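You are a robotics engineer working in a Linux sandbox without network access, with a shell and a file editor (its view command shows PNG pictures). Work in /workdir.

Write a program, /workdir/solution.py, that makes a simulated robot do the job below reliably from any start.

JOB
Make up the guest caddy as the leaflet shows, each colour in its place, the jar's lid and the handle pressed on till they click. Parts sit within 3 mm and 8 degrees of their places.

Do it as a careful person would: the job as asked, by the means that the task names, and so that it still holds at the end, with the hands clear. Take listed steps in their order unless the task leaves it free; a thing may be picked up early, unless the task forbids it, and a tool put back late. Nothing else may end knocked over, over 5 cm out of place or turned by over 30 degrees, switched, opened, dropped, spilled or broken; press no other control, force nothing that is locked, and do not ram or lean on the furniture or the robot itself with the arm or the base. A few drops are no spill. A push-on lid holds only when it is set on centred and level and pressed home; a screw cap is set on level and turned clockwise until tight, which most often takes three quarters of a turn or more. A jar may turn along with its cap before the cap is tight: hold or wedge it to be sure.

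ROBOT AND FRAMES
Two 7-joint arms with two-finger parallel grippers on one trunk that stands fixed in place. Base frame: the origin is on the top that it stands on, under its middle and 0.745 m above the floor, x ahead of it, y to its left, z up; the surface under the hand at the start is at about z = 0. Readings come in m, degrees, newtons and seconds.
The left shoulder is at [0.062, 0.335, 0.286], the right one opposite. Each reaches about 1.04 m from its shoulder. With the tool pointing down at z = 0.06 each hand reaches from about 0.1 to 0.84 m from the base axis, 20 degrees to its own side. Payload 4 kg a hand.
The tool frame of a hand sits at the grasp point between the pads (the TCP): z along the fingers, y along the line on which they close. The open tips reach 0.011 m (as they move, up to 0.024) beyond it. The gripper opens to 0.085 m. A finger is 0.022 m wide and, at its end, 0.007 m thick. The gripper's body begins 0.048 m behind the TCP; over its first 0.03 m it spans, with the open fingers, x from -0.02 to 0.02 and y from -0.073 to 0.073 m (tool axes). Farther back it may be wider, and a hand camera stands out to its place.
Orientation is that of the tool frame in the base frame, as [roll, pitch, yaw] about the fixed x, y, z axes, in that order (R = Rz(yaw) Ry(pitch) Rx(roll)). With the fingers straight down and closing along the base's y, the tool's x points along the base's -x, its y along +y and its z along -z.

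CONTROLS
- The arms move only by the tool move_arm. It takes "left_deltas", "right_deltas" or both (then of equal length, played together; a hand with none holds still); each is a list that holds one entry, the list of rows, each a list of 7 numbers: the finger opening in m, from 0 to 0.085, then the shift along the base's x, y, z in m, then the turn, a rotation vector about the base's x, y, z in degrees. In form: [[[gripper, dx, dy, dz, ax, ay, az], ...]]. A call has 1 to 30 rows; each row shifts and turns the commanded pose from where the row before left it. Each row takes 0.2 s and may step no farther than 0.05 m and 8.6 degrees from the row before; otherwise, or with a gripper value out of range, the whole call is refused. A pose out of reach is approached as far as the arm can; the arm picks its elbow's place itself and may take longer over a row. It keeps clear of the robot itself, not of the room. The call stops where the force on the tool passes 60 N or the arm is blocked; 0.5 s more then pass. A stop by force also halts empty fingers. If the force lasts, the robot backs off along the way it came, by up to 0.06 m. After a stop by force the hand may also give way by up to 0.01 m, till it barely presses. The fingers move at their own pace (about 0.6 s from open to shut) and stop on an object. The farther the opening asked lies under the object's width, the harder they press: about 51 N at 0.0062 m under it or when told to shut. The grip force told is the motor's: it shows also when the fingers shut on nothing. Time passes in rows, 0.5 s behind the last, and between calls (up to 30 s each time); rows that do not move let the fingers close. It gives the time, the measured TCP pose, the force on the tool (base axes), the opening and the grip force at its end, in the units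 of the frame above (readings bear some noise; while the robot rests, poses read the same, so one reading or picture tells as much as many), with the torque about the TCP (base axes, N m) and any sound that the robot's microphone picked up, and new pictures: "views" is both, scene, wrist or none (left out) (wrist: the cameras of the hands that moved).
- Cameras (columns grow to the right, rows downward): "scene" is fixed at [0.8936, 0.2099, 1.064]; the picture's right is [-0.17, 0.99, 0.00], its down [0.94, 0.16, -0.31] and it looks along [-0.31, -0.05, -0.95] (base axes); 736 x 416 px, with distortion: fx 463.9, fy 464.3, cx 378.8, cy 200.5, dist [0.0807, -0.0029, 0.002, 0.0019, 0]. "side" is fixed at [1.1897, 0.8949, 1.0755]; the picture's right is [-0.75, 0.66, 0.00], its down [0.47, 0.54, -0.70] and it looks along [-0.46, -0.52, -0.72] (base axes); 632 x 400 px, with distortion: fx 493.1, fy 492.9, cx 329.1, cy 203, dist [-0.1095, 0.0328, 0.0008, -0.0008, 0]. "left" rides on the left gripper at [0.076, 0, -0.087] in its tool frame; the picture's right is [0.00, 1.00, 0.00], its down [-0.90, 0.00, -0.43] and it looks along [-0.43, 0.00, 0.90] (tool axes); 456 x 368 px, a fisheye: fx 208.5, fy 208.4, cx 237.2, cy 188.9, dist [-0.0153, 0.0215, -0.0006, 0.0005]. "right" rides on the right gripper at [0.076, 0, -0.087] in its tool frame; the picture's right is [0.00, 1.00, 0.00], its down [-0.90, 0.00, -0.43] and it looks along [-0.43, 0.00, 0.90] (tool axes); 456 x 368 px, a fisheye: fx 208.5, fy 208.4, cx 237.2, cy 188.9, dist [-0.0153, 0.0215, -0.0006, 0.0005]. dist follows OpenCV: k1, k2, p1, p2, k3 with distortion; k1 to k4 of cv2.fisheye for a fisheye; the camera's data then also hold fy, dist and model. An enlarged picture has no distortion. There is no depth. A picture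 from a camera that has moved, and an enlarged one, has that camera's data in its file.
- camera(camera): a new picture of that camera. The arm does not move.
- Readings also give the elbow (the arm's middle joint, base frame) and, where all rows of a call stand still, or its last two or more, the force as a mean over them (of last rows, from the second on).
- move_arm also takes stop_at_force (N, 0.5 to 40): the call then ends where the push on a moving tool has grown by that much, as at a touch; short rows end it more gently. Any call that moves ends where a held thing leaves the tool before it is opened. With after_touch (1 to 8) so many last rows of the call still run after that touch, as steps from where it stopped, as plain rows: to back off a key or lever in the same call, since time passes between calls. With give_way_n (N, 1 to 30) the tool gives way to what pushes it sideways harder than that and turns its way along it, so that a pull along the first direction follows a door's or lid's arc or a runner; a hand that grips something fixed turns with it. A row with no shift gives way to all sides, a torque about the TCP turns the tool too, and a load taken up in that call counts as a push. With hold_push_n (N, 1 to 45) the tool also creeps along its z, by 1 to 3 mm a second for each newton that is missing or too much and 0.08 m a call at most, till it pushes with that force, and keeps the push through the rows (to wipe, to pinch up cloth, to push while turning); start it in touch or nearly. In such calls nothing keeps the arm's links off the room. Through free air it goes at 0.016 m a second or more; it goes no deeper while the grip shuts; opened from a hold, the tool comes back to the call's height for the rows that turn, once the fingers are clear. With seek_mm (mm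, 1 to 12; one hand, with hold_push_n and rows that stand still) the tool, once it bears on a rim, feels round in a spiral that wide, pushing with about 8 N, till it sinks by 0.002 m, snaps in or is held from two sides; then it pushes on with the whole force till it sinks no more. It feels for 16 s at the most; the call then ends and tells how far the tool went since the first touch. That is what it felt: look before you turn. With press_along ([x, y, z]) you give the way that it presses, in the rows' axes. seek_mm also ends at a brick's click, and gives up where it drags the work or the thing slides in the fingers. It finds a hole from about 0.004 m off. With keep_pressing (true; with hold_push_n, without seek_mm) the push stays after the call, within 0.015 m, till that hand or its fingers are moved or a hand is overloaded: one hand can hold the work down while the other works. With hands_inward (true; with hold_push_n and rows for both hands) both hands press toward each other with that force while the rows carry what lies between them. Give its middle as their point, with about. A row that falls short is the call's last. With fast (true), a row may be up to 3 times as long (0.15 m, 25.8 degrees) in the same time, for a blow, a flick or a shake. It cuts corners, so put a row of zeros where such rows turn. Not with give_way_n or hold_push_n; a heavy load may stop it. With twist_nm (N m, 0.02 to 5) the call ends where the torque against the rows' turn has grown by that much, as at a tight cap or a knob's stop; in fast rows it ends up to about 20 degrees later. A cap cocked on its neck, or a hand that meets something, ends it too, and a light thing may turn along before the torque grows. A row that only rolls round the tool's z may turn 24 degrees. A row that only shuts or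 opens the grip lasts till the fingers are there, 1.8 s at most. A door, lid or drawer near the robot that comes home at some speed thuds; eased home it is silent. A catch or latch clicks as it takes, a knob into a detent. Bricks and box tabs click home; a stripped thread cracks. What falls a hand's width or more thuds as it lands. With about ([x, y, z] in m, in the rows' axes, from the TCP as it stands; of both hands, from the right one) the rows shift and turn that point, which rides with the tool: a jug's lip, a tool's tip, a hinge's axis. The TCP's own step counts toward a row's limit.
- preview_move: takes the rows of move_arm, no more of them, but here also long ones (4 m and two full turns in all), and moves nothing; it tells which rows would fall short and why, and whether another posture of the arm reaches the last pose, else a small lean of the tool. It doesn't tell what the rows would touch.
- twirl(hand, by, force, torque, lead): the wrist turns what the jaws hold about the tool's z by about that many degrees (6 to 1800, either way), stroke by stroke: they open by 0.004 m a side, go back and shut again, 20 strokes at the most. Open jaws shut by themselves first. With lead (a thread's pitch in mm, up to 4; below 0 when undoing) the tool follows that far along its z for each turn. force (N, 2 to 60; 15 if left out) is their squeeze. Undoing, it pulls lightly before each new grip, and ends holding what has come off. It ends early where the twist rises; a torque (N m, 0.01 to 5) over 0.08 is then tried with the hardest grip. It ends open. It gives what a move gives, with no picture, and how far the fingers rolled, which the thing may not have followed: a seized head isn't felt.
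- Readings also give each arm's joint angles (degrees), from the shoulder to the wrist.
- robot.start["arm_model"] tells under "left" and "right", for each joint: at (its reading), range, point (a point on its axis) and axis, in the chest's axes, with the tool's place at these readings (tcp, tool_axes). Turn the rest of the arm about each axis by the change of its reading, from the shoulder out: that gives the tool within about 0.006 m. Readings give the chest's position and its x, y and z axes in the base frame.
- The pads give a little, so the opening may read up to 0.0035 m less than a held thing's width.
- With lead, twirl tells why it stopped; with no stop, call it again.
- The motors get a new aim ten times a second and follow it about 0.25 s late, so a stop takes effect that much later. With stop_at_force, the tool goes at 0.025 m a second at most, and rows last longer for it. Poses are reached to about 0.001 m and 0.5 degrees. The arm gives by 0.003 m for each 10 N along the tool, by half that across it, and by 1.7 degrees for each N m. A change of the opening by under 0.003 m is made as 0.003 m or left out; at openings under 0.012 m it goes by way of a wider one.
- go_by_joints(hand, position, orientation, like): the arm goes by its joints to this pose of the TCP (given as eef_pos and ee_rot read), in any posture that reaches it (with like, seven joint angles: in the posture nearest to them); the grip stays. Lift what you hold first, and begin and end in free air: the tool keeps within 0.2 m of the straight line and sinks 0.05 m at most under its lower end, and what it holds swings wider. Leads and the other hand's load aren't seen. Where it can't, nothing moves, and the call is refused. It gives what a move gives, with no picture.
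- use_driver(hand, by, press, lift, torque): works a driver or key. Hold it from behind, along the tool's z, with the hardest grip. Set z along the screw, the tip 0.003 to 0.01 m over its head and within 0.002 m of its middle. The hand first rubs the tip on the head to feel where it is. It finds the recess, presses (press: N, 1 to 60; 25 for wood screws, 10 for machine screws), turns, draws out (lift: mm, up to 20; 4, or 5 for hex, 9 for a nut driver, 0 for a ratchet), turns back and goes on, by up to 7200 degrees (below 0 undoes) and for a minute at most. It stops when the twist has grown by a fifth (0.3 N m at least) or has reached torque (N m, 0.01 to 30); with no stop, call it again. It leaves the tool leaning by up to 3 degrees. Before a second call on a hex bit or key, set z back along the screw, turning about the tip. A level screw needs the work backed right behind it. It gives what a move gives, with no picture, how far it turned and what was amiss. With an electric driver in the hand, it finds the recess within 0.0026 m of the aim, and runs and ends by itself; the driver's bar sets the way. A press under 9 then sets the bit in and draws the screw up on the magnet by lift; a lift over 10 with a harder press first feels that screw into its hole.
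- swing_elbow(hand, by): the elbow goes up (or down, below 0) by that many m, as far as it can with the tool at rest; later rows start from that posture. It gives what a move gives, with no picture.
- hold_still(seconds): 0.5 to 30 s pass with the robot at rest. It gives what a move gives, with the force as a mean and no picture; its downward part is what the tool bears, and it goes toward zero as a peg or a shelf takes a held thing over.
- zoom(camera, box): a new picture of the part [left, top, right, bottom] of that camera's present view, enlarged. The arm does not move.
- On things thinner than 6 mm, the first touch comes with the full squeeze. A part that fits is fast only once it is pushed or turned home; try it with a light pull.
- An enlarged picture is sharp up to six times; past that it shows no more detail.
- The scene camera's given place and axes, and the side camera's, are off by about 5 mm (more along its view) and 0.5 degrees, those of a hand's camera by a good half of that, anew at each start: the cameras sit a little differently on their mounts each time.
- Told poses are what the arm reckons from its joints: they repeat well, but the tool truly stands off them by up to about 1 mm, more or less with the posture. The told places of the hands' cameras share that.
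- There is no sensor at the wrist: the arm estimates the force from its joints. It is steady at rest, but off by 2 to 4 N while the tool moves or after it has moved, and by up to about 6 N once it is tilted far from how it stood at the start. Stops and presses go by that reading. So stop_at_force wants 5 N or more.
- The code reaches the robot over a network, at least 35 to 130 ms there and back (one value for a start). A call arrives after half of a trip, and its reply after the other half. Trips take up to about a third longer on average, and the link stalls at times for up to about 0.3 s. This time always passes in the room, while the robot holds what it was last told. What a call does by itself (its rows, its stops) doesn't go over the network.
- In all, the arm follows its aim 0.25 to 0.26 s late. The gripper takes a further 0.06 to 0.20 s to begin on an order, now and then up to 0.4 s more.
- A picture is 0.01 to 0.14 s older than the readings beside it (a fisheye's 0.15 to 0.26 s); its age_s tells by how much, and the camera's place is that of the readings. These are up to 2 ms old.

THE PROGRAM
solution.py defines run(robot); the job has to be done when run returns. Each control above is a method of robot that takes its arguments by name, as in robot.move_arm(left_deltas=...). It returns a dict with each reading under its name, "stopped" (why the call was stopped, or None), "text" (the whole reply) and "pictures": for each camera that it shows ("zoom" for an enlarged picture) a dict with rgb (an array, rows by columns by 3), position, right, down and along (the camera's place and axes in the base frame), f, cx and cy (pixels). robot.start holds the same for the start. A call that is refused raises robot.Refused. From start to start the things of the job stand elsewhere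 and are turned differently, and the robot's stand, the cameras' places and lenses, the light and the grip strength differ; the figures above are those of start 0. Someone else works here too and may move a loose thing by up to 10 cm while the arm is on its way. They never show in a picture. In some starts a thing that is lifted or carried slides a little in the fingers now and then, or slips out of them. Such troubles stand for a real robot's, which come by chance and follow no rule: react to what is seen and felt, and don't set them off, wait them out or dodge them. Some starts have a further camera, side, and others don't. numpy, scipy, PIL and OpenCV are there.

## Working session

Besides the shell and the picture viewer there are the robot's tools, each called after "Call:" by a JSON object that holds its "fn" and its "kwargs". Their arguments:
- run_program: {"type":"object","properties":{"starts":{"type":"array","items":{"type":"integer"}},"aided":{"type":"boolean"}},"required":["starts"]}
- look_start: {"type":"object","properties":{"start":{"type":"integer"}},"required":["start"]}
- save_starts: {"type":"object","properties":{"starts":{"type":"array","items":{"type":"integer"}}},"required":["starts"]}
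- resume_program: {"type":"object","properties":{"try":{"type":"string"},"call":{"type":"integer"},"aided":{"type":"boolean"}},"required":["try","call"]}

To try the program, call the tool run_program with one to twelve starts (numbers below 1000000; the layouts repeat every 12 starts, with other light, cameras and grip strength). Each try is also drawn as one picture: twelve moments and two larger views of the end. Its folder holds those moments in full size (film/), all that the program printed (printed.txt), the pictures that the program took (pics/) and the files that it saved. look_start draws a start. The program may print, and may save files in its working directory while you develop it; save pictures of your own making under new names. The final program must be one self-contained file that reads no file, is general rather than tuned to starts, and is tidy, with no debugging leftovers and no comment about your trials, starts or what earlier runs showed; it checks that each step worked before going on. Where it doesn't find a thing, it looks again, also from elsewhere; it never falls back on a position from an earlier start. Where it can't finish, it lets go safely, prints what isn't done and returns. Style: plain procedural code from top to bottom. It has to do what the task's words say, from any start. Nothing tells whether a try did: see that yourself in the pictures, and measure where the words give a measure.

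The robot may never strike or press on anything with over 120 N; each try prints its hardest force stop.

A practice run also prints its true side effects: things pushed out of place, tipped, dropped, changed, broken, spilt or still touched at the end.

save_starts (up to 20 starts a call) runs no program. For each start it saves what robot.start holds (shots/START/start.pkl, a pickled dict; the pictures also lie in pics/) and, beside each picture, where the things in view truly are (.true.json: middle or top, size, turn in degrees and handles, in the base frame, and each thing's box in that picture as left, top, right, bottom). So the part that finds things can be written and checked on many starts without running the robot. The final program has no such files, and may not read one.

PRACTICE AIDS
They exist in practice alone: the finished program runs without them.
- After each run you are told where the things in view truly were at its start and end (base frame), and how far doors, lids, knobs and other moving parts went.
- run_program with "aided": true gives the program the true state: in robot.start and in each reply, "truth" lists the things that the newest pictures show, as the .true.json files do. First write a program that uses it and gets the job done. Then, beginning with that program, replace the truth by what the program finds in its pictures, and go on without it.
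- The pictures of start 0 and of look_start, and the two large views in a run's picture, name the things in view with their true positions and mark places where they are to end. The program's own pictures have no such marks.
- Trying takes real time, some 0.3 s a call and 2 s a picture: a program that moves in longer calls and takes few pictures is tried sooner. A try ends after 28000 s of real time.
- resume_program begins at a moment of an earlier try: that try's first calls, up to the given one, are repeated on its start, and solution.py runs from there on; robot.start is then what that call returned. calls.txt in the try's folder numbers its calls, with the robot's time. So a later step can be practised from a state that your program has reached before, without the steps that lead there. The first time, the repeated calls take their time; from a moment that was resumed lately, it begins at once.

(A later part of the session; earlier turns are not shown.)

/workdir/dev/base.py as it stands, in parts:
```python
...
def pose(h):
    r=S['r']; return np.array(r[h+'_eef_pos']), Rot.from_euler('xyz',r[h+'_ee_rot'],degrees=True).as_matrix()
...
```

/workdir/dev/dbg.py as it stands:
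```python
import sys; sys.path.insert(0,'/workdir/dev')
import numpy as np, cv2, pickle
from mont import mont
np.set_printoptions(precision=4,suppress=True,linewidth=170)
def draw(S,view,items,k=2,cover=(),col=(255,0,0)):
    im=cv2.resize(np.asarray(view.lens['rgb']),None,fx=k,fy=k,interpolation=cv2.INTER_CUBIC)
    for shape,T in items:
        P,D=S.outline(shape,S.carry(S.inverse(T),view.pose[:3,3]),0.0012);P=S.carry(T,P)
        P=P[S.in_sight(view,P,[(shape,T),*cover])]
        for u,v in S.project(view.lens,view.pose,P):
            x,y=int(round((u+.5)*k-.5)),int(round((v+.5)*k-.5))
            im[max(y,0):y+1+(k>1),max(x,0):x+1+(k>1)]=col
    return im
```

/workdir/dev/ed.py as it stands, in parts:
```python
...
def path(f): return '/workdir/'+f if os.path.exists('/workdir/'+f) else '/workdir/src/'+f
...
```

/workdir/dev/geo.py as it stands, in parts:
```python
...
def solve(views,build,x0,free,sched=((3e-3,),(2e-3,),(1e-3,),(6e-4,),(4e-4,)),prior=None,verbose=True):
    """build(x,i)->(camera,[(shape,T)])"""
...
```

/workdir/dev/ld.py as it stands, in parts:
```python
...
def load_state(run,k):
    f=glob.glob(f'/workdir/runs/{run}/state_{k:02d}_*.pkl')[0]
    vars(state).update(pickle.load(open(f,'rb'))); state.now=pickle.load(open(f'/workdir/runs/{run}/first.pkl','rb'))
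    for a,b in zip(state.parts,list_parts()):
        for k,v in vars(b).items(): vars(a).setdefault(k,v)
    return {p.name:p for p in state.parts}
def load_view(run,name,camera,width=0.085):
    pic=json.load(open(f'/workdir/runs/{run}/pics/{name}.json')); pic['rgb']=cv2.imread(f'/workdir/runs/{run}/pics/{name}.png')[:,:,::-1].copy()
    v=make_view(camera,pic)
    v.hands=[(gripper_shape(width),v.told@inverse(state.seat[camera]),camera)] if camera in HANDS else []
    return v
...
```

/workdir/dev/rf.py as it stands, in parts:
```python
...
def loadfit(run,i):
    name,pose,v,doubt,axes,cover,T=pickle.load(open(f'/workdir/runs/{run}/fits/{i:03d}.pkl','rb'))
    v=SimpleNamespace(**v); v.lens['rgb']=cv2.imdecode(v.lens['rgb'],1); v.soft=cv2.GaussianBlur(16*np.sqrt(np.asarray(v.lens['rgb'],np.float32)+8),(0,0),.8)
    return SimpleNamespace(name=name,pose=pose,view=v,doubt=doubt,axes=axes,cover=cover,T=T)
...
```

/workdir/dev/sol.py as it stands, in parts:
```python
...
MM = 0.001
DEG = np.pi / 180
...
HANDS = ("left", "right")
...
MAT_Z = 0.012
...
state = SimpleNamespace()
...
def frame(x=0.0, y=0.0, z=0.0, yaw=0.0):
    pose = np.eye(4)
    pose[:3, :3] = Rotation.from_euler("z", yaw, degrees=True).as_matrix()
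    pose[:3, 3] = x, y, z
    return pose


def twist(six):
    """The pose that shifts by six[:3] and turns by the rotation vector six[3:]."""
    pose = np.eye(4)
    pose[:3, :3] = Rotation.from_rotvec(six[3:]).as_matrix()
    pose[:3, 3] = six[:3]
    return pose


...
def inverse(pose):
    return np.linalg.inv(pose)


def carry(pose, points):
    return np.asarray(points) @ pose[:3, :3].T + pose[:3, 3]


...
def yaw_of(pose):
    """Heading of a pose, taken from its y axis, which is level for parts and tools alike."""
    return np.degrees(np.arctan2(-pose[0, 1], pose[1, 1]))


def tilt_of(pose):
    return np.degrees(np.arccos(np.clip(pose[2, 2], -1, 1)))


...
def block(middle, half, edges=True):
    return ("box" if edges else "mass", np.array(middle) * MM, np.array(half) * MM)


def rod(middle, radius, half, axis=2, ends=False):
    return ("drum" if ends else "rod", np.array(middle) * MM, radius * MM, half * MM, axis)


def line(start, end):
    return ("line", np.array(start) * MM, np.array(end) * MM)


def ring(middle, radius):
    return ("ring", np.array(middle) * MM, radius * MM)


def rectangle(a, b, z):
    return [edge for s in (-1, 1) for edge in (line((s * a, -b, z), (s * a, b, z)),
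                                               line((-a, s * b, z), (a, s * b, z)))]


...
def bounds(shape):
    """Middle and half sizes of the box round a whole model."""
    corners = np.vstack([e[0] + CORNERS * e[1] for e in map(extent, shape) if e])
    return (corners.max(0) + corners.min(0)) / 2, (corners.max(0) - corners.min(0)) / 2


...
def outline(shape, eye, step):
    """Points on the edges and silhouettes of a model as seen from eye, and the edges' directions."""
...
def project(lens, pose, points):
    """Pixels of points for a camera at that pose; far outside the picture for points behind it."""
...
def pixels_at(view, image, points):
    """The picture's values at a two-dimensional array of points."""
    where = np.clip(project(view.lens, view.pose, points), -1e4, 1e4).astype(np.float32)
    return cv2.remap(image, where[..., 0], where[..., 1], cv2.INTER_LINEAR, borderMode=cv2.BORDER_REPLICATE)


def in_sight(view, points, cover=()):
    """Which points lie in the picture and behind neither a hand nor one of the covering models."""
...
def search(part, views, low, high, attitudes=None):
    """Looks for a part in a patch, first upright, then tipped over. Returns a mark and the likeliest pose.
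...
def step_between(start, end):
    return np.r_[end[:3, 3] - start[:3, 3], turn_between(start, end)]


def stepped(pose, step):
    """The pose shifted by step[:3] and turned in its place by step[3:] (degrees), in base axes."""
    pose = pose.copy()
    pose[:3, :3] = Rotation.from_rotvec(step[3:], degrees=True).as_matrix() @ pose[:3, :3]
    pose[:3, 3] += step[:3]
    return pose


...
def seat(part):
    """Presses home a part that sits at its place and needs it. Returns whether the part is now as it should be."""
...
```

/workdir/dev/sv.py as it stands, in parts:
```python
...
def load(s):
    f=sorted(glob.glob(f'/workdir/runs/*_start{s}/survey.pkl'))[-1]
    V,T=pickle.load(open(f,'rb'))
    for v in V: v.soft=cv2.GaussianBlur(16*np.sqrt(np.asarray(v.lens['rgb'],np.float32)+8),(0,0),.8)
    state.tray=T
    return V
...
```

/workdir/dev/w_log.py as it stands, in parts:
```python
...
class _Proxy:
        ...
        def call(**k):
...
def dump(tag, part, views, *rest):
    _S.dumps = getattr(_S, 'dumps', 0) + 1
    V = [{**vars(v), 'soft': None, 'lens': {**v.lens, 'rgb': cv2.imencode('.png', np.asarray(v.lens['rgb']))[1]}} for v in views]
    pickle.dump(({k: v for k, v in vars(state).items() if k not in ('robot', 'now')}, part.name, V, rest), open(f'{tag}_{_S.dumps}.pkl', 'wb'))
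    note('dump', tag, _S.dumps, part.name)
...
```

```bash
cd /workdir && ls shots | head -30; python3 - <<'E'
import json,glob
f=sorted(glob.glob('shots/0/pics/*scene*.true.json'))
print(f)
d=json.load(open(f[0]))
for t in (d if isinstance(d,list) else d.get('things',d)):
    print(t)
E
cat dev/ld.py dev/rf.py dev/t7.py dev/t8.py dev/w_log.py
```

```text
0
1
10
11
12
13
14
15
16
17
18
19
2
20
21
22
23
24
25
26
27
28
29
3
30
33
4
5
6
7
['shots/0/pics/000_scene.true.json']
{'name': 'long divider', 'centre': [0.668, 0.21, 0.029], 'size': [0.249, 0.006, 0.034], 'yaw': 90.0, 'tilt': 0, 'foot_top_z': [0.012, 0.046], 'box': [346, 238, 455, 261]}
{'name': 'short divider', 'centre': [0.605, -0.045, 0.029], 'size': [0.135, 0.006, 0.034], 'yaw': 90.0, 'tilt': 0, 'foot_top_z': [0.012, 0.046], 'box': [267, 198, 326, 214]}
{'name': 'short divider', 'centre': [0.605, 0.465, 0.029], 'size': [0.135, 0.006, 0.034], 'yaw': 90.0, 'tilt': 0, 'foot_top_z': [0.012, 0.046], 'box': [484, 233, 548, 250]}
{'name': 'bottle block', 'centre': [0.437, 0.005, 0.034], 'size': [0.082, 0.058, 0.044], 'yaw': 90.0, 'tilt': 0, 'foot_top_z': [0.012, 0.056], 'box': [312, 127, 351, 160]}
{'name': 'bottle block', 'centre': [0.437, 0.415, 0.034], 'size': [0.082, 0.058, 0.044], 'yaw': 90.0, 'tilt': 0, 'foot_top_z': [0.012, 0.056], 'box': [480, 153, 521, 187]}
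{'name': 'toothbrush block', 'centre': [0.437, -0.095, 0.034], 'size': [0.057, 0.058, 0.044], 'yaw': 90.0, 'tilt': 0, 'foot_top_z': [0.012, 0.056], 'box': [276, 122, 307, 154]}
{'name': 'soap dish', 'centre': [0.667, -0.11, 0.034], 'size': [0.082, 0.058, 0.044], 'yaw': 174.0, 'tilt': 0, 'foot_top_z': [0.012, 0.056], 'box': [242, 204, 282, 248]}
{'name': 'lavender soap', 'centre': [0.665, -0.03, 0.023], 'size': [0.062, 0.04, 0.022], 'yaw': 90.0, 'tilt': 0, 'foot_top_z': [0.012, 0.034], 'box': [284, 222, 313, 242]}
{'name': 'travel shampoo bottle', 'centre': [0.562, -0.194, 0.054], 'size': [0.027, 0.027, 0.084], 'yaw': 146.0, 'tilt': 0, 'foot_top_z': [0.012, 0.096], 'box': [227, 164, 247, 187]}
{'name': 'travel conditioner bottle', 'centre': [0.688, 0.553, 0.054], 'size': [0.027, 0.027, 0.084], 'yaw': 137.0, 'tilt': 0, 'foot_top_z': [0.012, 0.096], 'box': [545, 274, 570, 292]}
{'name': 'travel body wash bottle', 'centre': [0.644, -0.179, 0.054], 'size': [0.027, 0.027, 0.084], 'yaw': -74.0, 'tilt': 0, 'foot_top_z': [0.012, 0.096], 'box': [223, 199, 245, 220]}
{'name': 'travel lotion bottle', 'centre': [0.492, -0.188, 0.054], 'size': [0.027, 0.027, 0.084], 'yaw': -65.0, 'tilt': 0, 'foot_top_z': [0.012, 0.096], 'box': [237, 137, 257, 160]}
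{'name': 'travel toothbrush', 'centre': [0.428, 0.554, 0.076], 'size': [0.01, 0.016, 0.128], 'yaw': 90.0, 'tilt': 0, 'foot_top_z': [0.012, 0.14], 'box': [559, 155, 581, 175]}
{'name': 'travel toothbrush', 'centre': [0.478, 0.602, 0.076], 'size': [0.01, 0.016, 0.128], 'yaw': 90.0, 'tilt': 0, 'foot_top_z': [0.012, 0.14], 'box': [579, 180, 603, 198]}
{'name': 'bath cap carton', 'centre': [0.437, 0.502, 0.047], 'size': [0.04, 0.055, 0.07], 'yaw': 90.0, 'tilt': 0, 'foot_top_z': [0.012, 0.082], 'box': [525, 155, 554, 190]}
{'name': 'nail kit carton', 'centre': [0.522, 0.406, 0.047], 'size': [0.04, 0.055, 0.07], 'yaw': 90.0, 'tilt': 0, 'foot_top_z': [0.012, 0.082], 'box': [481, 183, 507, 218]}
from sol import *
import sol,pickle,glob,sys,json,dbg,time
np.set_printoptions(precision=2,suppress=True,linewidth=200)
sol.note=lambda *a:print(*a)
def load_state(run,k):
    f=glob.glob(f'/workdir/runs/{run}/state_{k:02d}_*.pkl')[0]
    vars(state).update(pickle.load(open(f,'rb'))); state.now=pickle.load(open(f'/workdir/runs/{run}/first.pkl','rb'))
    for a,b in zip(state.parts,list_parts()):
        for k,v in vars(b).items(): vars(a).setdefault(k,v)
    return {p.name:p for p in state.parts}
def load_view(run,name,camera,width=0.085):
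    pic=json.load(open(f'/workdir/runs/{run}/pics/{name}.json')); pic['rgb']=cv2.imread(f'/workdir/runs/{run}/pics/{name}.png')[:,:,::-1].copy()
    v=make_view(camera,pic)
    v.hands=[(gripper_shape(width),v.told@inverse(state.seat[camera]),camera)] if camera in HANDS else []
    return v
def tp(P): return step_between(np.eye(4),inverse(state.tray)@P)/(MM,MM,MM,1,1,1)
def load_round(run,k,tag='round'):
    st,name,V,rest=pickle.load(open(f'/workdir/runs/{run}/{tag}_{k}.pkl','rb'))
    vars(state).update(st); state.now=pickle.load(open(f'/workdir/runs/{run}/first.pkl','rb')); views=[]
    for v in V:
        v=SimpleNamespace(**v); v.lens['rgb']=cv2.imdecode(v.lens['rgb'],1); v.soft=cv2.GaussianBlur(16*np.sqrt(np.asarray(v.lens['rgb'],np.float32)+8),(0,0),.8); views.append(v)
    return next(p for p in state.parts if p.name==name),views,rest
def pt(six): return state.tray@stepped(np.eye(4),np.array(six)*(MM,MM,MM,1,1,1))
from sol import *
import sol,pickle,glob,sys,dbg
np.set_printoptions(precision=2,suppress=True,linewidth=200)
def loadfit(run,i):
    name,pose,v,doubt,axes,cover,T=pickle.load(open(f'/workdir/runs/{run}/fits/{i:03d}.pkl','rb'))
    v=SimpleNamespace(**v); v.lens['rgb']=cv2.imdecode(v.lens['rgb'],1); v.soft=cv2.GaussianBlur(16*np.sqrt(np.asarray(v.lens['rgb'],np.float32)+8),(0,0),.8)
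    return SimpleNamespace(name=name,pose=pose,view=v,doubt=doubt,axes=axes,cover=cover,T=T)
def scaled(shape,k):
    return [(p[0],*[x*k if not isinstance(x,int) else x for x in p[1:]]) for p in shape]
def rel(F,T):
    A=F.axes if F.axes is not None else frame(*F.pose[:3,3])
    return step_between(inverse(A)@F.pose,inverse(A)@T)/(MM,MM,MM,1,1,1)
from ld import *
import re,collections
D=collections.defaultdict(list)
for run in ('025_start15','025_start16','025_start19','025_start20','026_start16','026_start20','026_start24','026_start25','027_start27','027_start28'):
    step=None; load_state(run,0); t0=state.tray.copy(); print(run,(t0[:2,3]*1e3).round(1),round(yaw_of(t0),2))
    for l in open(f'../runs/{run}/log.txt'):
        m=re.search(r'STEP (.*) t ',l)
        if m: step=m[1]
        m=re.search(r'fit (\d+) measure_host tray',l)
        if m:
            name,pose,v,doubt,axes,cover,T=pickle.load(open(f'../runs/{run}/fits/{int(m[1]):03d}.pkl','rb'))
            tool=v['told']@inverse(state.seat[v['camera']]); d=(T[:3,3]-t0[:3,3])*1e3
            D[step].append(np.r_[d,d@tool[:3,:2],yaw_of(tool)%360,(T[:2,3]-(.545,.21))*1e3])
for k,v in D.items():
    v=np.array(v); print(k,len(v),'base',v[:,:3].mean(0),v[:,:3].std(0),'tool',v[:,3:5].mean(0),'true',v[:,6:].mean(0),v[:,6:].std(0),sorted(set((v[:,5]/45).round()*45)))
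from ld import *
import re,collections
for run in sys.argv[1:]:
    load_state(run,0); print(run); last=None
    for l in open(f'../runs/{run}/log.txt'):
        m=re.search(r'STEP (.*) t ',l)
        if m: step=m[1]
        m=re.search(r'^\[(\d+)\] +fit (\d+) (measure_host|look_after) (tray|bottle block|brush block|bottle|brush|dish) ([\d.]+)',l)
        if m and m[1]!=last:
            last=m[1]
            name,pose,v,doubt,axes,cover,T=pickle.load(open(f'../runs/{run}/fits/{int(m[2]):03d}.pkl','rb'))
            tool=v['told']@inverse(state.seat[v['camera']])
            print('  ',step,m[2],m[3],name,m[5],(T[:3,3]*1e3).round(1),v['camera'],round(yaw_of(tool)))
import sys, os, pickle, time, traceback
sys.path.insert(0, '/workdir/dev')
import dbg
cv2.setNumThreads(1)
np.set_printoptions(precision=2, suppress=True, linewidth=200)
_S = SimpleNamespace(calls=0, pics=0, f=None, t0=time.time(), part='')
def note(*a):
    if _S.f is None: _S.f = open('log.txt', 'w')
    print(f'[{_S.calls}]', *[round(float(x), 4) if isinstance(x, (float, np.floating)) else x for x in a], file=_S.f, flush=True)
_KNOWN = ('time', 'left', 'right', 'chest')
class _Proxy:
    def __init__(s, r): s.r = r; s.start = r.start; s.Refused = r.Refused
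    def __getattr__(s, n):
        def call(**k):
            o = getattr(s.r, n)(**k); _S.calls += 1
            if n not in ('zoom', 'camera', 'preview_move'):
                extra = [l for l in o['text'].split('\n') if not l.startswith(_KNOWN)]
                extra = [l.split('; the commanded')[0].replace('the force on the tool changed by as much as was asked', 'touch') for l in extra]
                if extra: note('  !', n, extra)
                for h in HANDS:
                    if hasattr(state, 'tray'):
                        e = np.array(o[h + '_elbow']); p = np.eye(4); p[:3, :3] = Rotation.from_euler('xyz', o[h + '_ee_rot'], degrees=True).as_matrix(); p[:3, 3] = o[h + '_eef_pos']
                        t = np.linspace(0, 1, 15)[:, None]; pts = np.vstack([SHOULDER[h] + t * (e - SHOULDER[h]), e + t * (wrist_of(p) - e)])
                        d = LEAFLET.query(carry(inverse(state.tray), pts))[0].min()
                        if d < .06: note('  arm near leaflet', h, d, o[h + '_joint angles'])
            return o
        return call
_fit = fit
def fit(shape, pose, views, doubt, axes=None, cover=()):
    T, s = _fit(shape, pose, views, doubt, axes, cover)
    chain = []; fr = sys._getframe(1)
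    while fr and len(chain) < 8: chain.append(fr.f_code.co_name); fr = fr.f_back
    chain = [c for c in chain if c not in ('judge', 'examine', 'look_closely', '<genexpr>', '<listcomp>', 'best_of')]
    if len(views) == 1 and chain[0] not in ('search', 'notice_moves', 'see_tray', 'true_hand_camera'):
        name = [k for k, v in SHAPES.items() if v is shape] or ['?']
        who = chain[0]
        os.makedirs('fits', exist_ok=True); _S.pics += 1
        me = SimpleNamespace(outline=outline, carry=carry, inverse=inverse, in_sight=in_sight, project=project)
        cv2.imwrite(f'fits/{_S.pics:03d}.jpg', dbg.draw(me, views[0], [(shape, T)], 1, cover)[:, :, ::-1])
        v = views[0]; pickle.dump((name[0], pose, {**vars(v), 'soft': None, 'lens': {**v.lens, 'rgb': cv2.imencode('.png', np.asarray(v.lens['rgb']))[1]}}, doubt, axes, cover, T), open(f'fits/{_S.pics:03d}.pkl', 'wb'))
        d = step_between(np.eye(4), inverse(axes) @ T @ inverse(pose) @ axes) if axes is not None else step_between(inverse(state.tray) @ pose, inverse(state.tray) @ T)
        note('   fit', _S.pics, who, name[0], round(s, 2), d / (MM, MM, MM, 1, 1, 1))
    return T, s
_step = do_step
def do_step(part):
    if not RESUME or state.parts.index(part) >= int(RESUME.split('state_')[1][:2]): pickle.dump({k: v for k, v in vars(state).items() if k not in ('robot', 'now')}, open(f'state_{state.parts.index(part):02d}_call{_S.calls}.pkl', 'wb'))
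    if RESUME and state.parts.index(part) < int(RESUME.split('state_')[1][:2]): return
    if ONLY and state.parts.index(part) not in ONLY: return
    if state.parts.index(part) >= STOP: raise Stuck('stop')
    note('STEP', part.name, 't', state.now['time'], 'real', round(time.time() - _S.t0))
    _step(part)
def dump(tag, part, views, *rest):
    _S.dumps = getattr(_S, 'dumps', 0) + 1
    V = [{**vars(v), 'soft': None, 'lens': {**v.lens, 'rgb': cv2.imencode('.png', np.asarray(v.lens['rgb']))[1]}} for v in views]
    pickle.dump(({k: v for k, v in vars(state).items() if k not in ('robot', 'now')}, part.name, V, rest), open(f'{tag}_{_S.dumps}.pkl', 'wb'))
    note('dump', tag, _S.dumps, part.name)
STOP = 99
ONLY = None
RESUME = None
_run = run
def run(robot):
    global survey
    if RESUME:
        saved = pickle.load(open(RESUME, 'rb'))
        first = pickle.load(open(os.path.dirname(RESUME) + '/first.pkl', 'rb'))
        now = dict(robot.start); p = _Proxy(robot); p.start = first; _S.calls = int(RESUME.split('call')[1][:-4]); pickle.dump(first, open('first.pkl', 'wb'))
        def survey():
            fresh = state.parts
            vars(state).update(saved); state.now = first | now
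            for a, b in zip(state.parts, fresh):
                a.place = b.place
                for k, v in vars(b).items(): vars(a).setdefault(k, v)
    else:
        p = _Proxy(robot); pickle.dump(dict(robot.start), open('first.pkl', 'wb'))
    try: _run(p)
    except Exception:
        note(traceback.format_exc()); raise
    finally: note('END real', round(time.time() - _S.t0))
```

```bash
cd /workdir && cat dev/t2.py dev/mk.sh dev/res.sh dev/sm.py; ls runs | tail -22; ls runs/027_start27 | head -20; ls runs/027_start27 | wc -l; du -sh runs; df -h /workdir | tail -1
```

```text
from rf import *
import re,os
def collect(name,whos=('grip',),runs='025_*'):
    out=[]
    for d in sorted(glob.glob('/workdir/runs/'+runs)):
        seen=set()
        for l in open(d+'/log.txt'):
            m=re.match(r'\[(\d+)\]\s+fit (\d+) (\w+) '+name+r' ([\d.]+) ',l)
            if m and m[3] in whos and m[1] not in seen:
                seen.add(m[1]); out.append(loadfit(os.path.basename(d),int(m[2])))
    return out
def tune(make,p,Fs,ground,steps=(0.6,0.3)):
    def score(p):
        sh=make(*p); ss=[]
        for F in Fs:
            T=frame(*F.T[:2,3],ground,yaw_of(F.T))
            ss.append(fit(sh,T,[F.view],(0.69,0.69,0.25,0.1,0.1,0.5),cover=F.cover)[1])
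        return np.mean(ss),np.array(ss)
    p=np.array(p,float); best=score(p); print(p,best)
    for st in steps:
      for rep in range(2):
        for k in range(len(p)):
            for s in (-st,st):
                q=p.copy(); q[k]+=s; sc=score(q)
                if sc[0]>best[0]+0.002: p,best=q,sc
      print(p,best)
if __name__=='__main__':
    Fs=collect('dish')
    tune(lambda a,b,h,l,c,d,e:[block((0,0,(h+l)/2),(a,b,(h-l)/2))]+rectangle(c,d,e),(28.5,40.5,43.2,0.3,23,34,43.2),Fs,MAT_Z)
#!/bin/bash
# mk.sh [python statements appended]; env W = extra wrappers
cd /workdir; python3 dev/build.py log $W; for a in "$@"; do echo "$a" >> solution.py; done; python3 dev/names.py solution.py
#!/bin/bash
# res.sh RUN K [statements]
f=$(ls /workdir/runs/$1/state_$(printf %02d $2)_* | head -1); echo $f; shift; shift; W="drop" /workdir/dev/mk.sh "RESUME='$f'" "$@"
import sys,re,glob,os,numpy as np
def nums(l): return np.array([float(x) for x in re.findall(r'-?\d+\.?\d*(?:e-?\d+)?',l[l.rfind('['):])])
for pat in sys.argv[1:]:
  for d in sorted(glob.glob('/workdir/runs/'+pat+'*'),key=lambda s:(s.split('_start')[0],int(s.split('start')[-1]))):
    try: L=open(d+'/log.txt').read().split('\n')
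    except Exception: continue
    out=[];step='';places=[];last=0;lastp='';snaps=[];end=''
    for l in L:
        l=re.sub(r'\s+',' ',l).replace('[ ','['); t=l.split(' ',1)[-1]; show=False
        if t.startswith('STEP'): step=t[5:].split(' t ')[0]; lastp=''
        elif t.startswith('plan'):
            p='place' if ' place ' in t else 'rest'; show=(lastp and (lastp,p)!=('rest','place')) or 'offer' in t or 'over' in t or step not in t; lastp=p
        elif t.startswith('fit'):
            w=t.split(); s=float(t[:t.find('[')].split()[-1]); v=nums(t)
            if w[2] in('true_hand_camera','see_tray'): show=s<.65
            elif w[2]=='grip': show=s<.72 or np.abs(v[:3]).max()>4.5 or np.abs(v[3:5]).max()>2
            elif w[2]=='look_round': show=False
            else: show=s<.7 or np.abs(v[:3]).max()>2 or np.abs(v[3:]).max()>2
        elif t.startswith('PLACE'):
            v=nums(t[:t.find(']')+1]); show=np.abs(v[:2]).max()>2 or abs(v[2])>2; places.append(v[:3])
        elif t.startswith('put'): show='off' in t and not(-2.2<float(t.split('short ')[-1].split()[0])<2.6)
        elif t.startswith('press'): last=nums(t[:t.find(']')+1])[2]
        elif t.startswith('!'):
            show='touch' not in t and 'snap' not in t
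            if 'snap' in t: snaps.append(round(last))
        elif t.startswith('found'): show='False' in t or float(t[:t.find('[')].split()[-1])<.75
        elif t.startswith('grip'): show='carton' in step and not 1.5<float(t.split()[-1])<7
        elif t.startswith('search'): show=False
        elif t.startswith('END'): end=t
        elif t.strip(): show=True
        if show: out.append(f'  <{step[:14]}> '+l[:170])
    P=np.array(places) if places else np.zeros((1,3))
    print(d.split('/')[-1],'placed',len(places),'max',np.abs(P).max(0).round(1),'snaps',snaps,end,open(d+'/printed.txt').read().strip()[:200]); 
    if out: print('\n'.join(out[:int(os.environ.get('N',14))]))
019_start22
019_start23
020_start12
020_start15
021_start12
022_start12
023_start12
024_start12
025_start15
025_start16
025_start17
025_start18
025_start19
025_start20
026_start16
026_start18
026_start20
026_start24
026_start25
026_start26
027_start27
027_start28
calls.txt
film
film.png
first.pkl
fits
log.txt
pics
printed.txt
solution.py
state_00_call74.pkl
state_01_call110.pkl
state_02_call143.pkl
state_03_call176.pkl
state_04_call202.pkl
state_05_call233.pkl
state_06_call266.pkl
state_07_call293.pkl
state_08_call326.pkl
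state_09_call362.pkl
state_10_call389.pkl
28
4.1G	runs
/dev/vda        252G  5.8G   76G   8% /
```

```bash
cd /workdir && cat > dev/ba.py <<'E'
"""bundle adjustment helpers"""
from ld import *
import re,os
from rf import loadfit
def measure(make,p,pose,view,cover,reach=1.4*MM):
    """rows: across (base), points, d/dp, offset, weight, piece index"""
    shape=make(*p); eye=view.pose[:3,3]; le=carry(inverse(pose),eye)
    spacing=max(1.5*MM,bounds(shape)[1].max()/40)
    P,A,D,I=[],[],[],[]
    others=[make(*(np.array(p)+1e-3*np.eye(len(p))[k])) for k in range(len(p))]
    for i,piece in enumerate(shape):
        if piece[0]=='mass': continue
        try: pts,al=outline([piece],le,spacing)
        except ValueError: continue
        d=np.zeros((len(pts),3,len(p)))
        for k,o in enumerate(others):
            q=outline([o[i]],le,spacing)[0]
            if len(q)==len(pts): d[:,:,k]=(q-pts)/1e-3
        P.append(pts);A.append(al);D.append(d);I.append(np.full(len(pts),i))
    P,A,D,I=map(np.concatenate,(P,A,D,I))
    points,along=carry(pose,P),A@pose[:3,:3].T; D=np.einsum('ij,njk->nik',pose[:3,:3],D)
    rays=points-eye; across=np.cross(rays,along); lean=np.linalg.norm(across,axis=1)/np.linalg.norm(rays,axis=1)
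    keep=(lean>.15)&in_sight(view,points,[(shape,pose),*cover])
    points,along,across,lean,D,I=[x[keep] for x in (points,along,across,lean,D,I)]
    if len(points)<12: return None
    across/=np.linalg.norm(across,axis=1)[:,None]
    shift=project(view.lens,view.pose,points+1e-4*across)-project(view.lens,view.pose,points)
    pixel=1e-4/np.linalg.norm(shift,axis=1)
    stride=pixel[:,None,None]*.7
    offs=np.linspace(-reach,reach,57)
    grid=points[:,None]+offs[:,None]*across[:,None]
    slide=np.minimum(2.5*pixel/lean,1.5*MM)[:,None,None]*along[:,None]
    ch=sum(s*pixels_at(view,view.soft,grid+s*stride*across[:,None]+k*slide) for s in(-1,1) for k in(-1,0,1))
    st=np.linalg.norm(ch,axis=2)/3; level=st/(st+10)
    peaks=(st>=np.roll(st,1,1))&(st>np.roll(st,-1,1)); peaks[:,[0,-1]]=False
    slack=np.maximum(pixel,.25*MM); rows=np.arange(len(points))
    best=(peaks*level*np.exp(-.5*(offs/(slack[:,None]+.5*MM))**2)).argmax(1)
    real=peaks[rows,best]&(st[rows,best]>4)
    return SimpleNamespace(points=points,across=across,dp=np.einsum('ni,nik->nk',across,D),off=offs[best],w=real*level[rows,best]/slack**2,slack=slack,piece=I,real=real)
def calib_views(run):
    n=int(re.search(r'call(\d+)',glob.glob(f'/workdir/runs/{run}/state_00*')[0])[1]); out=[]
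    for f in sorted(glob.glob(f'/workdir/runs/{run}/pics/*_zoom.json')):
        nm=os.path.basename(f)[:-5]
        if int(nm.split('_')[0])>n: continue
        z=json.load(open(f))['position'][2]
        if .29<z<.304: out.append(nm)
    return out
def listfits(run,who,name,least=.7):
    seen={}
    for l in open(f'/workdir/runs/{run}/log.txt'):
        m=re.search(r'STEP (.*) t ',l)
        if m: step=m[1]
        m=re.match(r'\[(\d+)\]\s+fit (\d+) (\w+) '+name+r' ([\d.]+) ',l)
        if m and m[3] in who and float(m[4])>max(least,seen.get(m[1],(0,0))[1]): seen[m[1]]=(int(m[2]),float(m[4]),step,m[3])
    return list(seen.values())
E
cat > dev/t9.py <<'E'
from ba import *
def tray(a,b,h,c,d,e,f,fl,sy,sr,sh,r2,r3,h3,slot,dy,deep):
    shape = rectangle(a,b,h) + rectangle(c,d,h) + rectangle(e,f,fl)
    for s in (-1, 1):
        shape += [block((s * (a+c)/2, 0, 15), ((a-c)/2, b, 15), False),
                  block((0, s * (b+d)/2, 15), (a, (b-d)/2, 15), False),
                  rod((0, s * sy, 17), sr, 11.5), ring((0, s * sy, sh), sr),
                  ring((0, s * sy, sh), r2), ring((0, s * sy, h3), r3)]
        for side in (-slot, slot):
            shape.append(line((side, s * d, h), (side, s * (d+deep), h)))
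            shape += [line((s * c, y + side, h), (s * (c+deep), y + side, h)) for y in (-dy, dy)]
    return shape
names='a b h c d e f fl sy sr sh r2 r3 h3 slot dy deep'.split()
p=np.array([73.5,130.9,30,64.85,122.1,64.55,121.8,4.8,138.5,7.5,30.6,6,4.6,28.9,3.7,33.2,4])
runs=sys.argv[1:]
R=[]
for run in runs:
    load_state(run,0); cv=calib_views(run)
    assert len(cv)==8,cv
    V=[(load_view(run,nm,'right' if i<4 else 'left'),[]) for i,nm in enumerate(cv)]
    for i,s,step,_ in listfits(run,('measure_host',),'tray'):
        F=loadfit(run,i); V.append((F.view,F.cover))
    R.append(SimpleNamespace(run=run,V=V,mount={h:state.mount[h].copy() for h in HANDS},tray=state.tray.copy(),seat=state.seat))
n=len(p)
for it in range(9):
    N=np.zeros((n+15*len(R),)*2); g=np.zeros(len(N)); sup=[]
    for r,X in enumerate(R):
        for v,cover in X.V:
            v.pose=v.told@X.mount[v.camera]
            m=measure(tray,p,X.tray,v,cover)
            if m is None: continue
            J=np.zeros((len(m.off),len(N))); J[:,:n]=m.dp
            o=n+15*r; lp=carry(inverse(X.tray),m.points); la=m.across@X.tray[:3,:3]
            J[:,o:o+2]=la[:,:2]*MM; J[:,o+2]=np.cross(lp,la)[:,2]*DEG
            o+=3+6*HANDS.index(v.camera); lp=carry(inverse(v.pose),m.points); la=m.across@v.pose[:3,:3]
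            J[:,o:o+3]=-la*MM; J[:,o+3:o+6]=-np.cross(lp,la)*DEG
            w=m.w/(1+(m.off/m.slack/(2 if it<5 else 1))**2); w*=300/max(len(w),300)
            N+=J.T@(J*w[:,None]); g+=J.T@(w*m.off); sup.append(np.mean(m.real&(np.abs(m.off)<m.slack+.15*MM)))
    d=np.linalg.solve(N+np.eye(len(N))*.3,g)*1.5
    p+=d[:n]
    for r,X in enumerate(R):
        o=n+15*r; X.tray=X.tray@frame(d[o]*MM,d[o+1]*MM,0,d[o+2])
        for k,h in enumerate(HANDS): X.mount[h]=X.mount[h]@twist(d[o+3+6*k:o+9+6*k]*np.repeat([MM,DEG],3))
    print(it,round(np.mean(sup),3),' '.join(f'{a}={b:.2f}' for a,b in zip(names,p)),flush=True)
for X in R: print(X.run,X.tray[:2,3]*1e3,round(yaw_of(X.tray),2),[step_between(np.eye(4),X.mount[h])/(MM,MM,MM,1,1,1) for h in HANDS])
pickle.dump({X.run:(X.mount,X.tray) for X in R},open('ba.pkl','wb'))
E
cd dev && time timeout 550 python3 t9.py 025_start15 025_start19 026_start16 026_start20 026_start24 026_start25 027_start27 027_start28
```

```text
0 0.84 a=73.17 b=130.28 h=32.01 c=64.32 d=121.38 e=64.59 f=121.69 fl=5.34 sy=138.00 sr=7.54 sh=32.14 r2=5.78 r3=4.61 h3=30.02 slot=3.67 dy=33.10 deep=4.00
1 0.908 a=73.08 b=130.09 h=32.11 c=64.26 d=121.23 e=64.71 f=121.69 fl=4.74 sy=137.70 sr=7.57 sh=32.54 r2=5.58 r3=4.58 h3=30.27 slot=3.69 dy=33.07 deep=4.00
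2 0.935 a=73.06 b=130.08 h=31.99 c=64.25 d=121.22 e=64.71 f=121.69 fl=4.74 sy=137.63 sr=7.55 sh=32.53 r2=5.52 r3=4.56 h3=30.25 slot=3.68 dy=33.08 deep=4.00
3 0.936 a=73.06 b=130.07 h=31.98 c=64.25 d=121.21 e=64.71 f=121.69 fl=4.74 sy=137.61 sr=7.55 sh=32.57 r2=5.52 r3=4.54 h3=30.31 slot=3.68 dy=33.08 deep=4.00
4 0.935 a=73.05 b=130.07 h=32.00 c=64.25 d=121.20 e=64.71 f=121.69 fl=4.74 sy=137.60 sr=7.55 sh=32.60 r2=5.52 r3=4.52 h3=30.37 slot=3.68 dy=33.08 deep=4.00
5 0.935 a=73.04 b=130.05 h=31.93 c=64.23 d=121.18 e=64.71 f=121.69 fl=4.74 sy=137.58 sr=7.55 sh=32.53 r2=5.53 r3=4.47 h3=30.30 slot=3.67 dy=33.08 deep=4.00
6 0.934 a=73.03 b=130.05 h=31.95 c=64.22 d=121.18 e=64.71 f=121.69 fl=4.74 sy=137.57 sr=7.55 sh=32.57 r2=5.52 r3=4.45 h3=30.38 slot=3.67 dy=33.08 deep=4.00
7 0.934 a=73.02 b=130.04 h=31.95 c=64.21 d=121.17 e=64.71 f=121.69 fl=4.74 sy=137.56 sr=7.55 sh=32.55 r2=5.53 r3=4.43 h3=30.41 slot=3.68 dy=33.07 deep=4.00
8 0.933 a=73.02 b=130.03 h=31.99 c=64.21 d=121.16 e=64.71 f=121.69 fl=4.74 sy=137.55 sr=7.55 sh=32.58 r2=5.52 r3=4.41 h3=30.47 slot=3.67 dy=33.07 deep=4.00
025_start15 [545.31 210.32] -0.04 [array([-0.47, -1.79, -2.29,  0.24, -0.17,  0.04]), array([-0.12, -1.29,  5.08, -0.14, -0.42, -0.12])]
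025_start19 [546.85 210.65] -0.18 [array([-1.82, -0.98,  1.55,  0.17, -0.  ,  0.23]), array([ 4.65,  2.37,  1.47,  0.39, -0.3 ,  0.3 ])]
026_start16 [544.41 209.22] 0.13 [array([ 1.75,  0.87, -0.03,  0.16,  0.02,  0.01]), array([-1.96,  2.06, -1.79,  0.12,  0.03, -0.37])]
026_start20 [544.97 210.77] 0.07 [array([-3.35, -0.25,  2.28,  0.06,  0.12, -0.07]), array([-1.49, -0.04,  1.79,  0.21,  0.46, -0.46])]
026_start24 [544.03 209.04] -0.21 [array([ 2.16, -2.25,  0.85, -0.35, -0.26, -0.23]), array([ 1.1 ,  1.15, -6.39,  0.16,  0.03,  0.03])]
026_start25 [544.61 209.43] 0.05 [array([ 1.06,  1.26, -5.46,  0.05, -0.29,  0.17]), array([ 1.02,  3.07,  5.61, -0.11,  0.22,  0.11])]
027_start27 [544.6  210.25] 0.25 [array([-1.23,  0.02,  4.87, -0.11,  0.27, -0.16]), array([-0.2 ,  1.23,  1.58, -0.03,  0.22, -0.51])]
027_start28 [545.68 210.43] -0.29 [array([ 1.73, -0.63,  2.19,  0.1 , -0.16,  0.08]), array([0.34, 0.26, 7.05, 0.13, 0.  , 0.36])]
real	0m41.655s
user	1m19.772s
sys	0m0.467s
```

```bash
cd /workdir/dev && sed -i 's/^p=np.array(\[73.5.*/p=np.array([73,130,32,64.2,121.2,64,121,6,137.5,7.5,32.5,5.5,4.4,30.5,3.7,33,4.])/; s/rod((0, s \* sy, 17), sr, 11.5)/rod((0, s * sy, 18), sr, 12.5)/; s/, 15), (\(.*\), 15), False)/, 16), (\1, 16), False)/' t9.py && grep -n "block\|rod" t9.py && timeout 550 python3 t9.py 025_start15 025_start16 025_start19 025_start20 026_start16 026_start20 026_start24 026_start25 027_start27 027_start28 | tail -13
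cat > t10.py <<'E'
from ba import *
BA=pickle.load(open('ba.pkl','rb'))
def gather(name,who):
    out=[]
    for run,(mount,tray) in BA.items():
        load_state(run,0)
        for i,s,step,w in listfits(run,who,name):
            F=loadfit(run,i); v=F.view
            if v.camera not in HANDS or tilt_of(F.T)>5: continue
            old=v.pose; v.pose=v.told@mount[v.camera]; fix=v.pose@inverse(old)
            T=fix@F.T; F.cover=[(s_,fix@p_) for s_,p_ in F.cover]; F.tray=tray; F.step=step; F.run=run; F.who=w; F.i=i
            F.T=T; F.tool=v.told@inverse(state.seat[v.camera]); out.append(F)
    return out
def tune(make,names,p,Fs,free=(0,1,5),iters=7,prior=.3):
    p=np.array(p,float); n=len(p); free=list(free)
    for it in range(iters):
        N=np.eye(n)*prior; g=np.zeros(n); keep=[]; sup=[]
        for F in Fs:
            m=measure(make,p,F.T,F.view,F.cover,1.4*MM if it>1 else 2.2*MM)
            if m is None: continue
            K=np.c_[m.across*MM,np.cross(m.points-F.T[:3,3],m.across)*DEG][:,free]
            w=m.w/(1+(m.off/m.slack/(2 if it<4 else 1))**2); w*=100/max(len(w),100)
            A=np.linalg.inv(K.T@(K*w[:,None])+np.eye(len(free))*1); B=K.T@(m.dp*w[:,None]); h=K.T@(w*m.off)
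            N+=m.dp.T@(m.dp*w[:,None])-B.T@A@B; g+=m.dp.T@(w*m.off)-B.T@A@h; keep.append((F,A,B,h))
            sup.append(np.mean(m.real&(np.abs(m.off)<m.slack+.15*MM)))
        d=np.linalg.solve(N,g)*(it>0); p+=d*1.3
        for F,A,B,h in keep:
            s=np.zeros(6); s[free]=A@(h-B@d)*1.3; F.T=stepped(F.T,s*(MM,MM,MM,1,1,1))
        if it in(1,iters-1): print('  ',it,len(sup),round(np.mean(sup),3),' '.join(f'{a}={b:.2f}' for a,b in zip(names.split(),p)),flush=True)
    return p
def onmat(name):
    Fs=[F for F in gather(name,('grip',)) if abs(F.T[2,3]-MAT_Z)<.004]
    print(name,'z',np.mean([F.T[2,3]-MAT_Z for F in Fs])*1e3)
    for F in Fs: F.T=frame(*F.T[:2,3],MAT_Z,yaw_of(F.T))
    return Fs
def box(a,b,l,h): return block((0,0,(h+l)/2),(a,b,(h-l)/2))
def cyl(r,l,h,ends=False): return rod((0,0,(h+l)/2),r,(h-l)/2,2,ends)
def holder(a,b,l,h,y,r1,z1,r2,z2): return [box(a,b,l,h)]+[ring((0,s*y,z),r) for s in(-1,1) for r,z in((r1,z1),(r2,z2))]
def divider(notches):
    def make(a,b,l,h,n,w,low,high):
        shape=[box(a,b,l,h)]
        for y in [k*n+side for k in notches for side in (-w,w)]:
            shape += [line((x, y, low), (x, y, high)) for x in (-a,a)]
            shape += [line((-a, y, z), (a, y, z)) for z in (low, high)]
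        return shape
    return make
def soap(a,b,l,h,radius):
    core = np.array([a,b,(h-l)/2]) - radius; c=np.array([0,0,(h+l)/2]); shape = []
    for k in range(3):
        u, v = np.eye(3)[(k + 1) % 3], np.eye(3)[(k + 2) % 3]
        shape.append(block(c, core + radius * np.eye(3)[k], False))
        shape += [rod((a * u + b * v) * core + c, radius, core[k], k) for a in (-1, 1) for b in (-1, 1)]
    return shape
M={
'bottle block':(holder,'a b l h y r1 z1 r2 z2',(28.8,40.8,.2,43.8,20.5,15.35,43.8,14.15,42.6)),
'brush block':(holder,'a b l h y r1 z1 r2 z2',(28.8,28.4,.2,43.8,15,6.9,43.8,5.7,42.6)),
'dish':(lambda a,b,l,h,c,d,e:[box(a,b,l,h)]+rectangle(c,d,e),'a b l h c d e',(28.7,40.7,.3,43.6,23,34.3,43.4)),
'long divider':(divider((-1,1)),'a b l h n w low high',(2.9,124.4,.1,33.9,33,3.7,17,33.9)),
'short divider':(divider((0,)),'a b l h n w low high',(2.9,67.4,.1,33.9,33,3.7,.1,17)),
'bottle':(lambda r,l,h,r2,l2,h2,r3:[cyl(r,l,h,True),cyl(r2,l2,h2,True),cyl(r3,62,68)],'r l h r2 l2 h2 r3',(13.5,.3,62.3,11,67.3,83.3,10)),
'brush':(lambda r,a,b,l,h,x,a2,b2,l2,h2:[cyl(r,0,96),box(a,b,l,h),block((x,0,(l2+h2)/2),(a2,b2,(h2-l2)/2))],'r a b l h x a2 b2 l2 h2',(4.9,2.1,4.6,102.2,127.8,6.35,4.2,4.05,105.8,125.8)),
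'jar':(lambda r,l,h,r2,h2,r3:[cyl(r,l,h,True),cyl(r2,h,h2),ring((0,0,h2),r2),ring((0,0,h2),r3)],'r l h r2 h2 r3',(27.6,.3,50.5,24.8,58.45,22.7)),
'lid':(lambda r,l,h,r2,h2:[cyl(r,l,h,True),ring((0,0,h2),r2)],'r l h r2 h2',(27.45,.1,13.1,26.1,14.9)),
'soap':(soap,'a b l h r',(19.8,30.8,0,21.6,6.5)),
'carton':(lambda a,b,l,h:[box(a,b,l,h)],'a b l h',(27.3,19.8,.25,69.75)),
'handle':(lambda h,r,hl,y,r2,top,h2,r3:[rod((0,0,h),r,hl,1,True)]+[q for s in(-1,1) for q in (rod((0,s*y,top/2),r2,top/2),rod((0,s*85,h2),r3,35,1),block((0,s*130,116),(4,10,10),False))],'h r hl y r2 top h2 r3',(126,9,50,137.5,4,106,125,4)),
}
if __name__=='__main__':
    for name in sys.argv[1:] or M:
        tune(*M[name],onmat(name))
E
timeout 500 python3 t10.py
```

```text
5:        shape += [block((s * (a+c)/2, 0, 16), ((a-c)/2, b, 16), False),
6:                  block((0, s * (b+d)/2, 16), (a, (b-d)/2, 16), False),
7:                  rod((0, s * sy, 18), sr, 12.5), ring((0, s * sy, sh), sr),
6 0.911 a=72.98 b=129.94 h=31.94 c=64.17 d=121.07 e=64.34 f=121.35 fl=5.37 sy=137.48 sr=7.56 sh=32.51 r2=5.54 r3=4.44 h3=30.34 slot=3.69 dy=33.05 deep=4.00
7 0.911 a=72.98 b=129.94 h=31.92 c=64.17 d=121.07 e=64.34 f=121.34 fl=5.37 sy=137.47 sr=7.57 sh=32.49 r2=5.54 r3=4.43 h3=30.34 slot=3.69 dy=33.05 deep=4.00
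8 0.912 a=72.97 b=129.94 h=31.93 c=64.17 d=121.07 e=64.33 f=121.34 fl=5.38 sy=137.48 sr=7.57 sh=32.48 r2=5.54 r3=4.42 h3=30.34 slot=3.69 dy=33.05 deep=4.00
025_start15 [545.3  210.33] -0.04 [array([-0.48, -1.77, -2.12,  0.25, -0.16,  0.05]), array([-0.01, -1.3 ,  5.29, -0.13, -0.44, -0.12])]
025_start16 [544.45 209.6 ] 0.12 [array([1.44, 1.12, 0.17, 0.22, 0.08, 0.05]), array([-1.23,  1.86, -2.02,  0.06, -0.08, -0.39])]
025_start19 [546.85 210.67] -0.2 [array([-1.81, -0.89,  1.7 ,  0.18, -0.01,  0.25]), array([ 6.7 , -2.14,  1.21, -0.26, -0.52,  0.05])]
025_start20 [545.11 210.94] 0.07 [array([-3.26, -0.42,  2.42,  0.02,  0.08, -0.17]), array([-3.92,  0.41,  3.79,  0.04,  1.56, -3.25])]
026_start16 [544.34 209.21] 0.11 [array([ 1.84,  0.96,  0.17,  0.19, -0.01,  0.03]), array([-1.84,  2.02, -1.59,  0.13,  0.01, -0.38])]
026_start20 [544.92 210.8 ] 0.05 [array([-3.24, -0.18,  2.48,  0.07,  0.09, -0.07]), array([-1.63, -0.32,  1.87,  0.17,  0.49, -0.45])]
026_start24 [544.02 209.03] -0.22 [array([ 2.2 , -2.23,  1.03, -0.35, -0.27, -0.23]), array([ 1.21,  1.23, -6.18,  0.19,  0.  ,  0.03])]
026_start25 [544.6  209.42] 0.04 [array([ 1.09,  1.27, -5.29,  0.05, -0.3 ,  0.18]), array([ 1.15,  3.1 ,  5.82, -0.09,  0.2 ,  0.1 ])]
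027_start27 [544.54 210.28] 0.21 [array([-1.02,  0.15,  5.08, -0.08,  0.23, -0.14]), array([-0.62,  1.46,  1.53,  0.04,  0.31, -0.49])]
027_start28 [545.68 210.45] -0.27 [array([ 1.73, -0.54,  2.38,  0.13, -0.17,  0.06]), array([ 0.35,  0.55,  7.24,  0.19, -0.  ,  0.36])]
bottle block z -0.04042763021755123
   1 25 0.923 a=28.70 b=40.82 l=-1.23 h=43.59 y=20.66 r1=15.25 z1=44.16 r2=14.15 z2=42.60
   6 25 0.954 a=28.75 b=40.86 l=-1.20 h=43.45 y=20.69 r1=15.30 z1=43.95 r2=14.15 z2=42.60
brush block z -0.27339488875547535
   1 11 0.931 a=28.66 b=28.47 l=-0.55 h=43.71 y=15.10 r1=6.78 z1=44.24 r2=5.70 z2=42.60
   6 11 0.934 a=28.77 b=28.56 l=-0.99 h=43.22 y=14.92 r1=6.59 z1=44.16 r2=5.70 z2=42.60
dish z -0.7862121797048156
   1 11 0.724 a=28.42 b=40.79 l=0.52 h=43.13 c=22.98 d=34.29 e=42.95
   6 11 0.823 a=28.42 b=40.61 l=1.99 h=43.89 c=22.91 d=34.23 e=42.97
long divider z -0.16998190252905318
   1 10 0.996 a=3.14 b=123.93 l=1.29 h=34.20 n=33.07 w=3.39 low=17.00 high=32.83
   6 10 1.0 a=3.10 b=124.30 l=4.94 h=33.84 n=35.07 w=6.16 low=17.00 high=32.83
short divider z 0.26927054195873473
   1 23 0.976 a=3.05 b=67.32 l=0.28 h=33.59 n=33.00 w=3.61 low=0.10 high=17.00
   6 23 0.997 a=3.03 b=67.36 l=0.55 h=33.56 n=33.00 w=3.43 low=0.10 high=17.00
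bottle z -0.18639236676809112
   1 45 0.921 r=13.62 l=1.81 h=62.79 r2=10.88 l2=67.50 h2=82.82 r3=10.00
   6 45 0.939 r=13.62 l=2.12 h=63.17 r2=10.86 l2=67.64 h2=83.16 r3=10.00
brush z 0.6373031332391176
   1 32 0.864 r=4.89 a=2.25 b=4.65 l=101.58 h=127.39 x=6.68 a2=4.13 b2=4.19 l2=106.69 h2=127.02
   6 32 0.89 r=4.87 a=2.52 b=4.72 l=99.87 h=127.08 x=6.54 a2=4.15 b2=4.17 l2=106.57 h2=126.76
jar z -0.48880992596540307
   1 8 0.868 r=27.81 l=0.09 h=51.29 r2=24.63 h2=58.53 r3=22.51
   6 8 0.89 r=27.77 l=0.09 h=51.08 r2=24.54 h2=58.61 r3=22.52
lid z -0.08003643512477163
   1 7 0.968 r=27.46 l=0.25 h=12.96 r2=25.98 h2=14.97
   6 7 0.97 r=27.46 l=0.25 h=13.02 r2=25.99 h2=14.93
soap z 0.13961999621064602
   1 14 0.967 a=19.93 b=30.86 l=-0.23 h=21.29 r=6.03
   6 14 0.971 a=20.03 b=31.05 l=-1.14 h=20.28 r=5.97
carton z 0.0059249444895333675
   1 14 0.959 a=27.35 b=19.88 l=0.52 h=69.97
   6 14 0.956 a=27.34 b=19.86 l=0.56 h=69.97
handle z 0.26963469699143083
   1 7 0.823 h=125.27 r=8.78 hl=49.70 y=136.95 r2=3.87 top=106.00 h2=125.98 r3=3.56
   6 7 0.906 h=124.90 r=8.81 hl=49.42 y=136.81 r2=3.66 top=106.00 h2=126.07 r3=3.49
```

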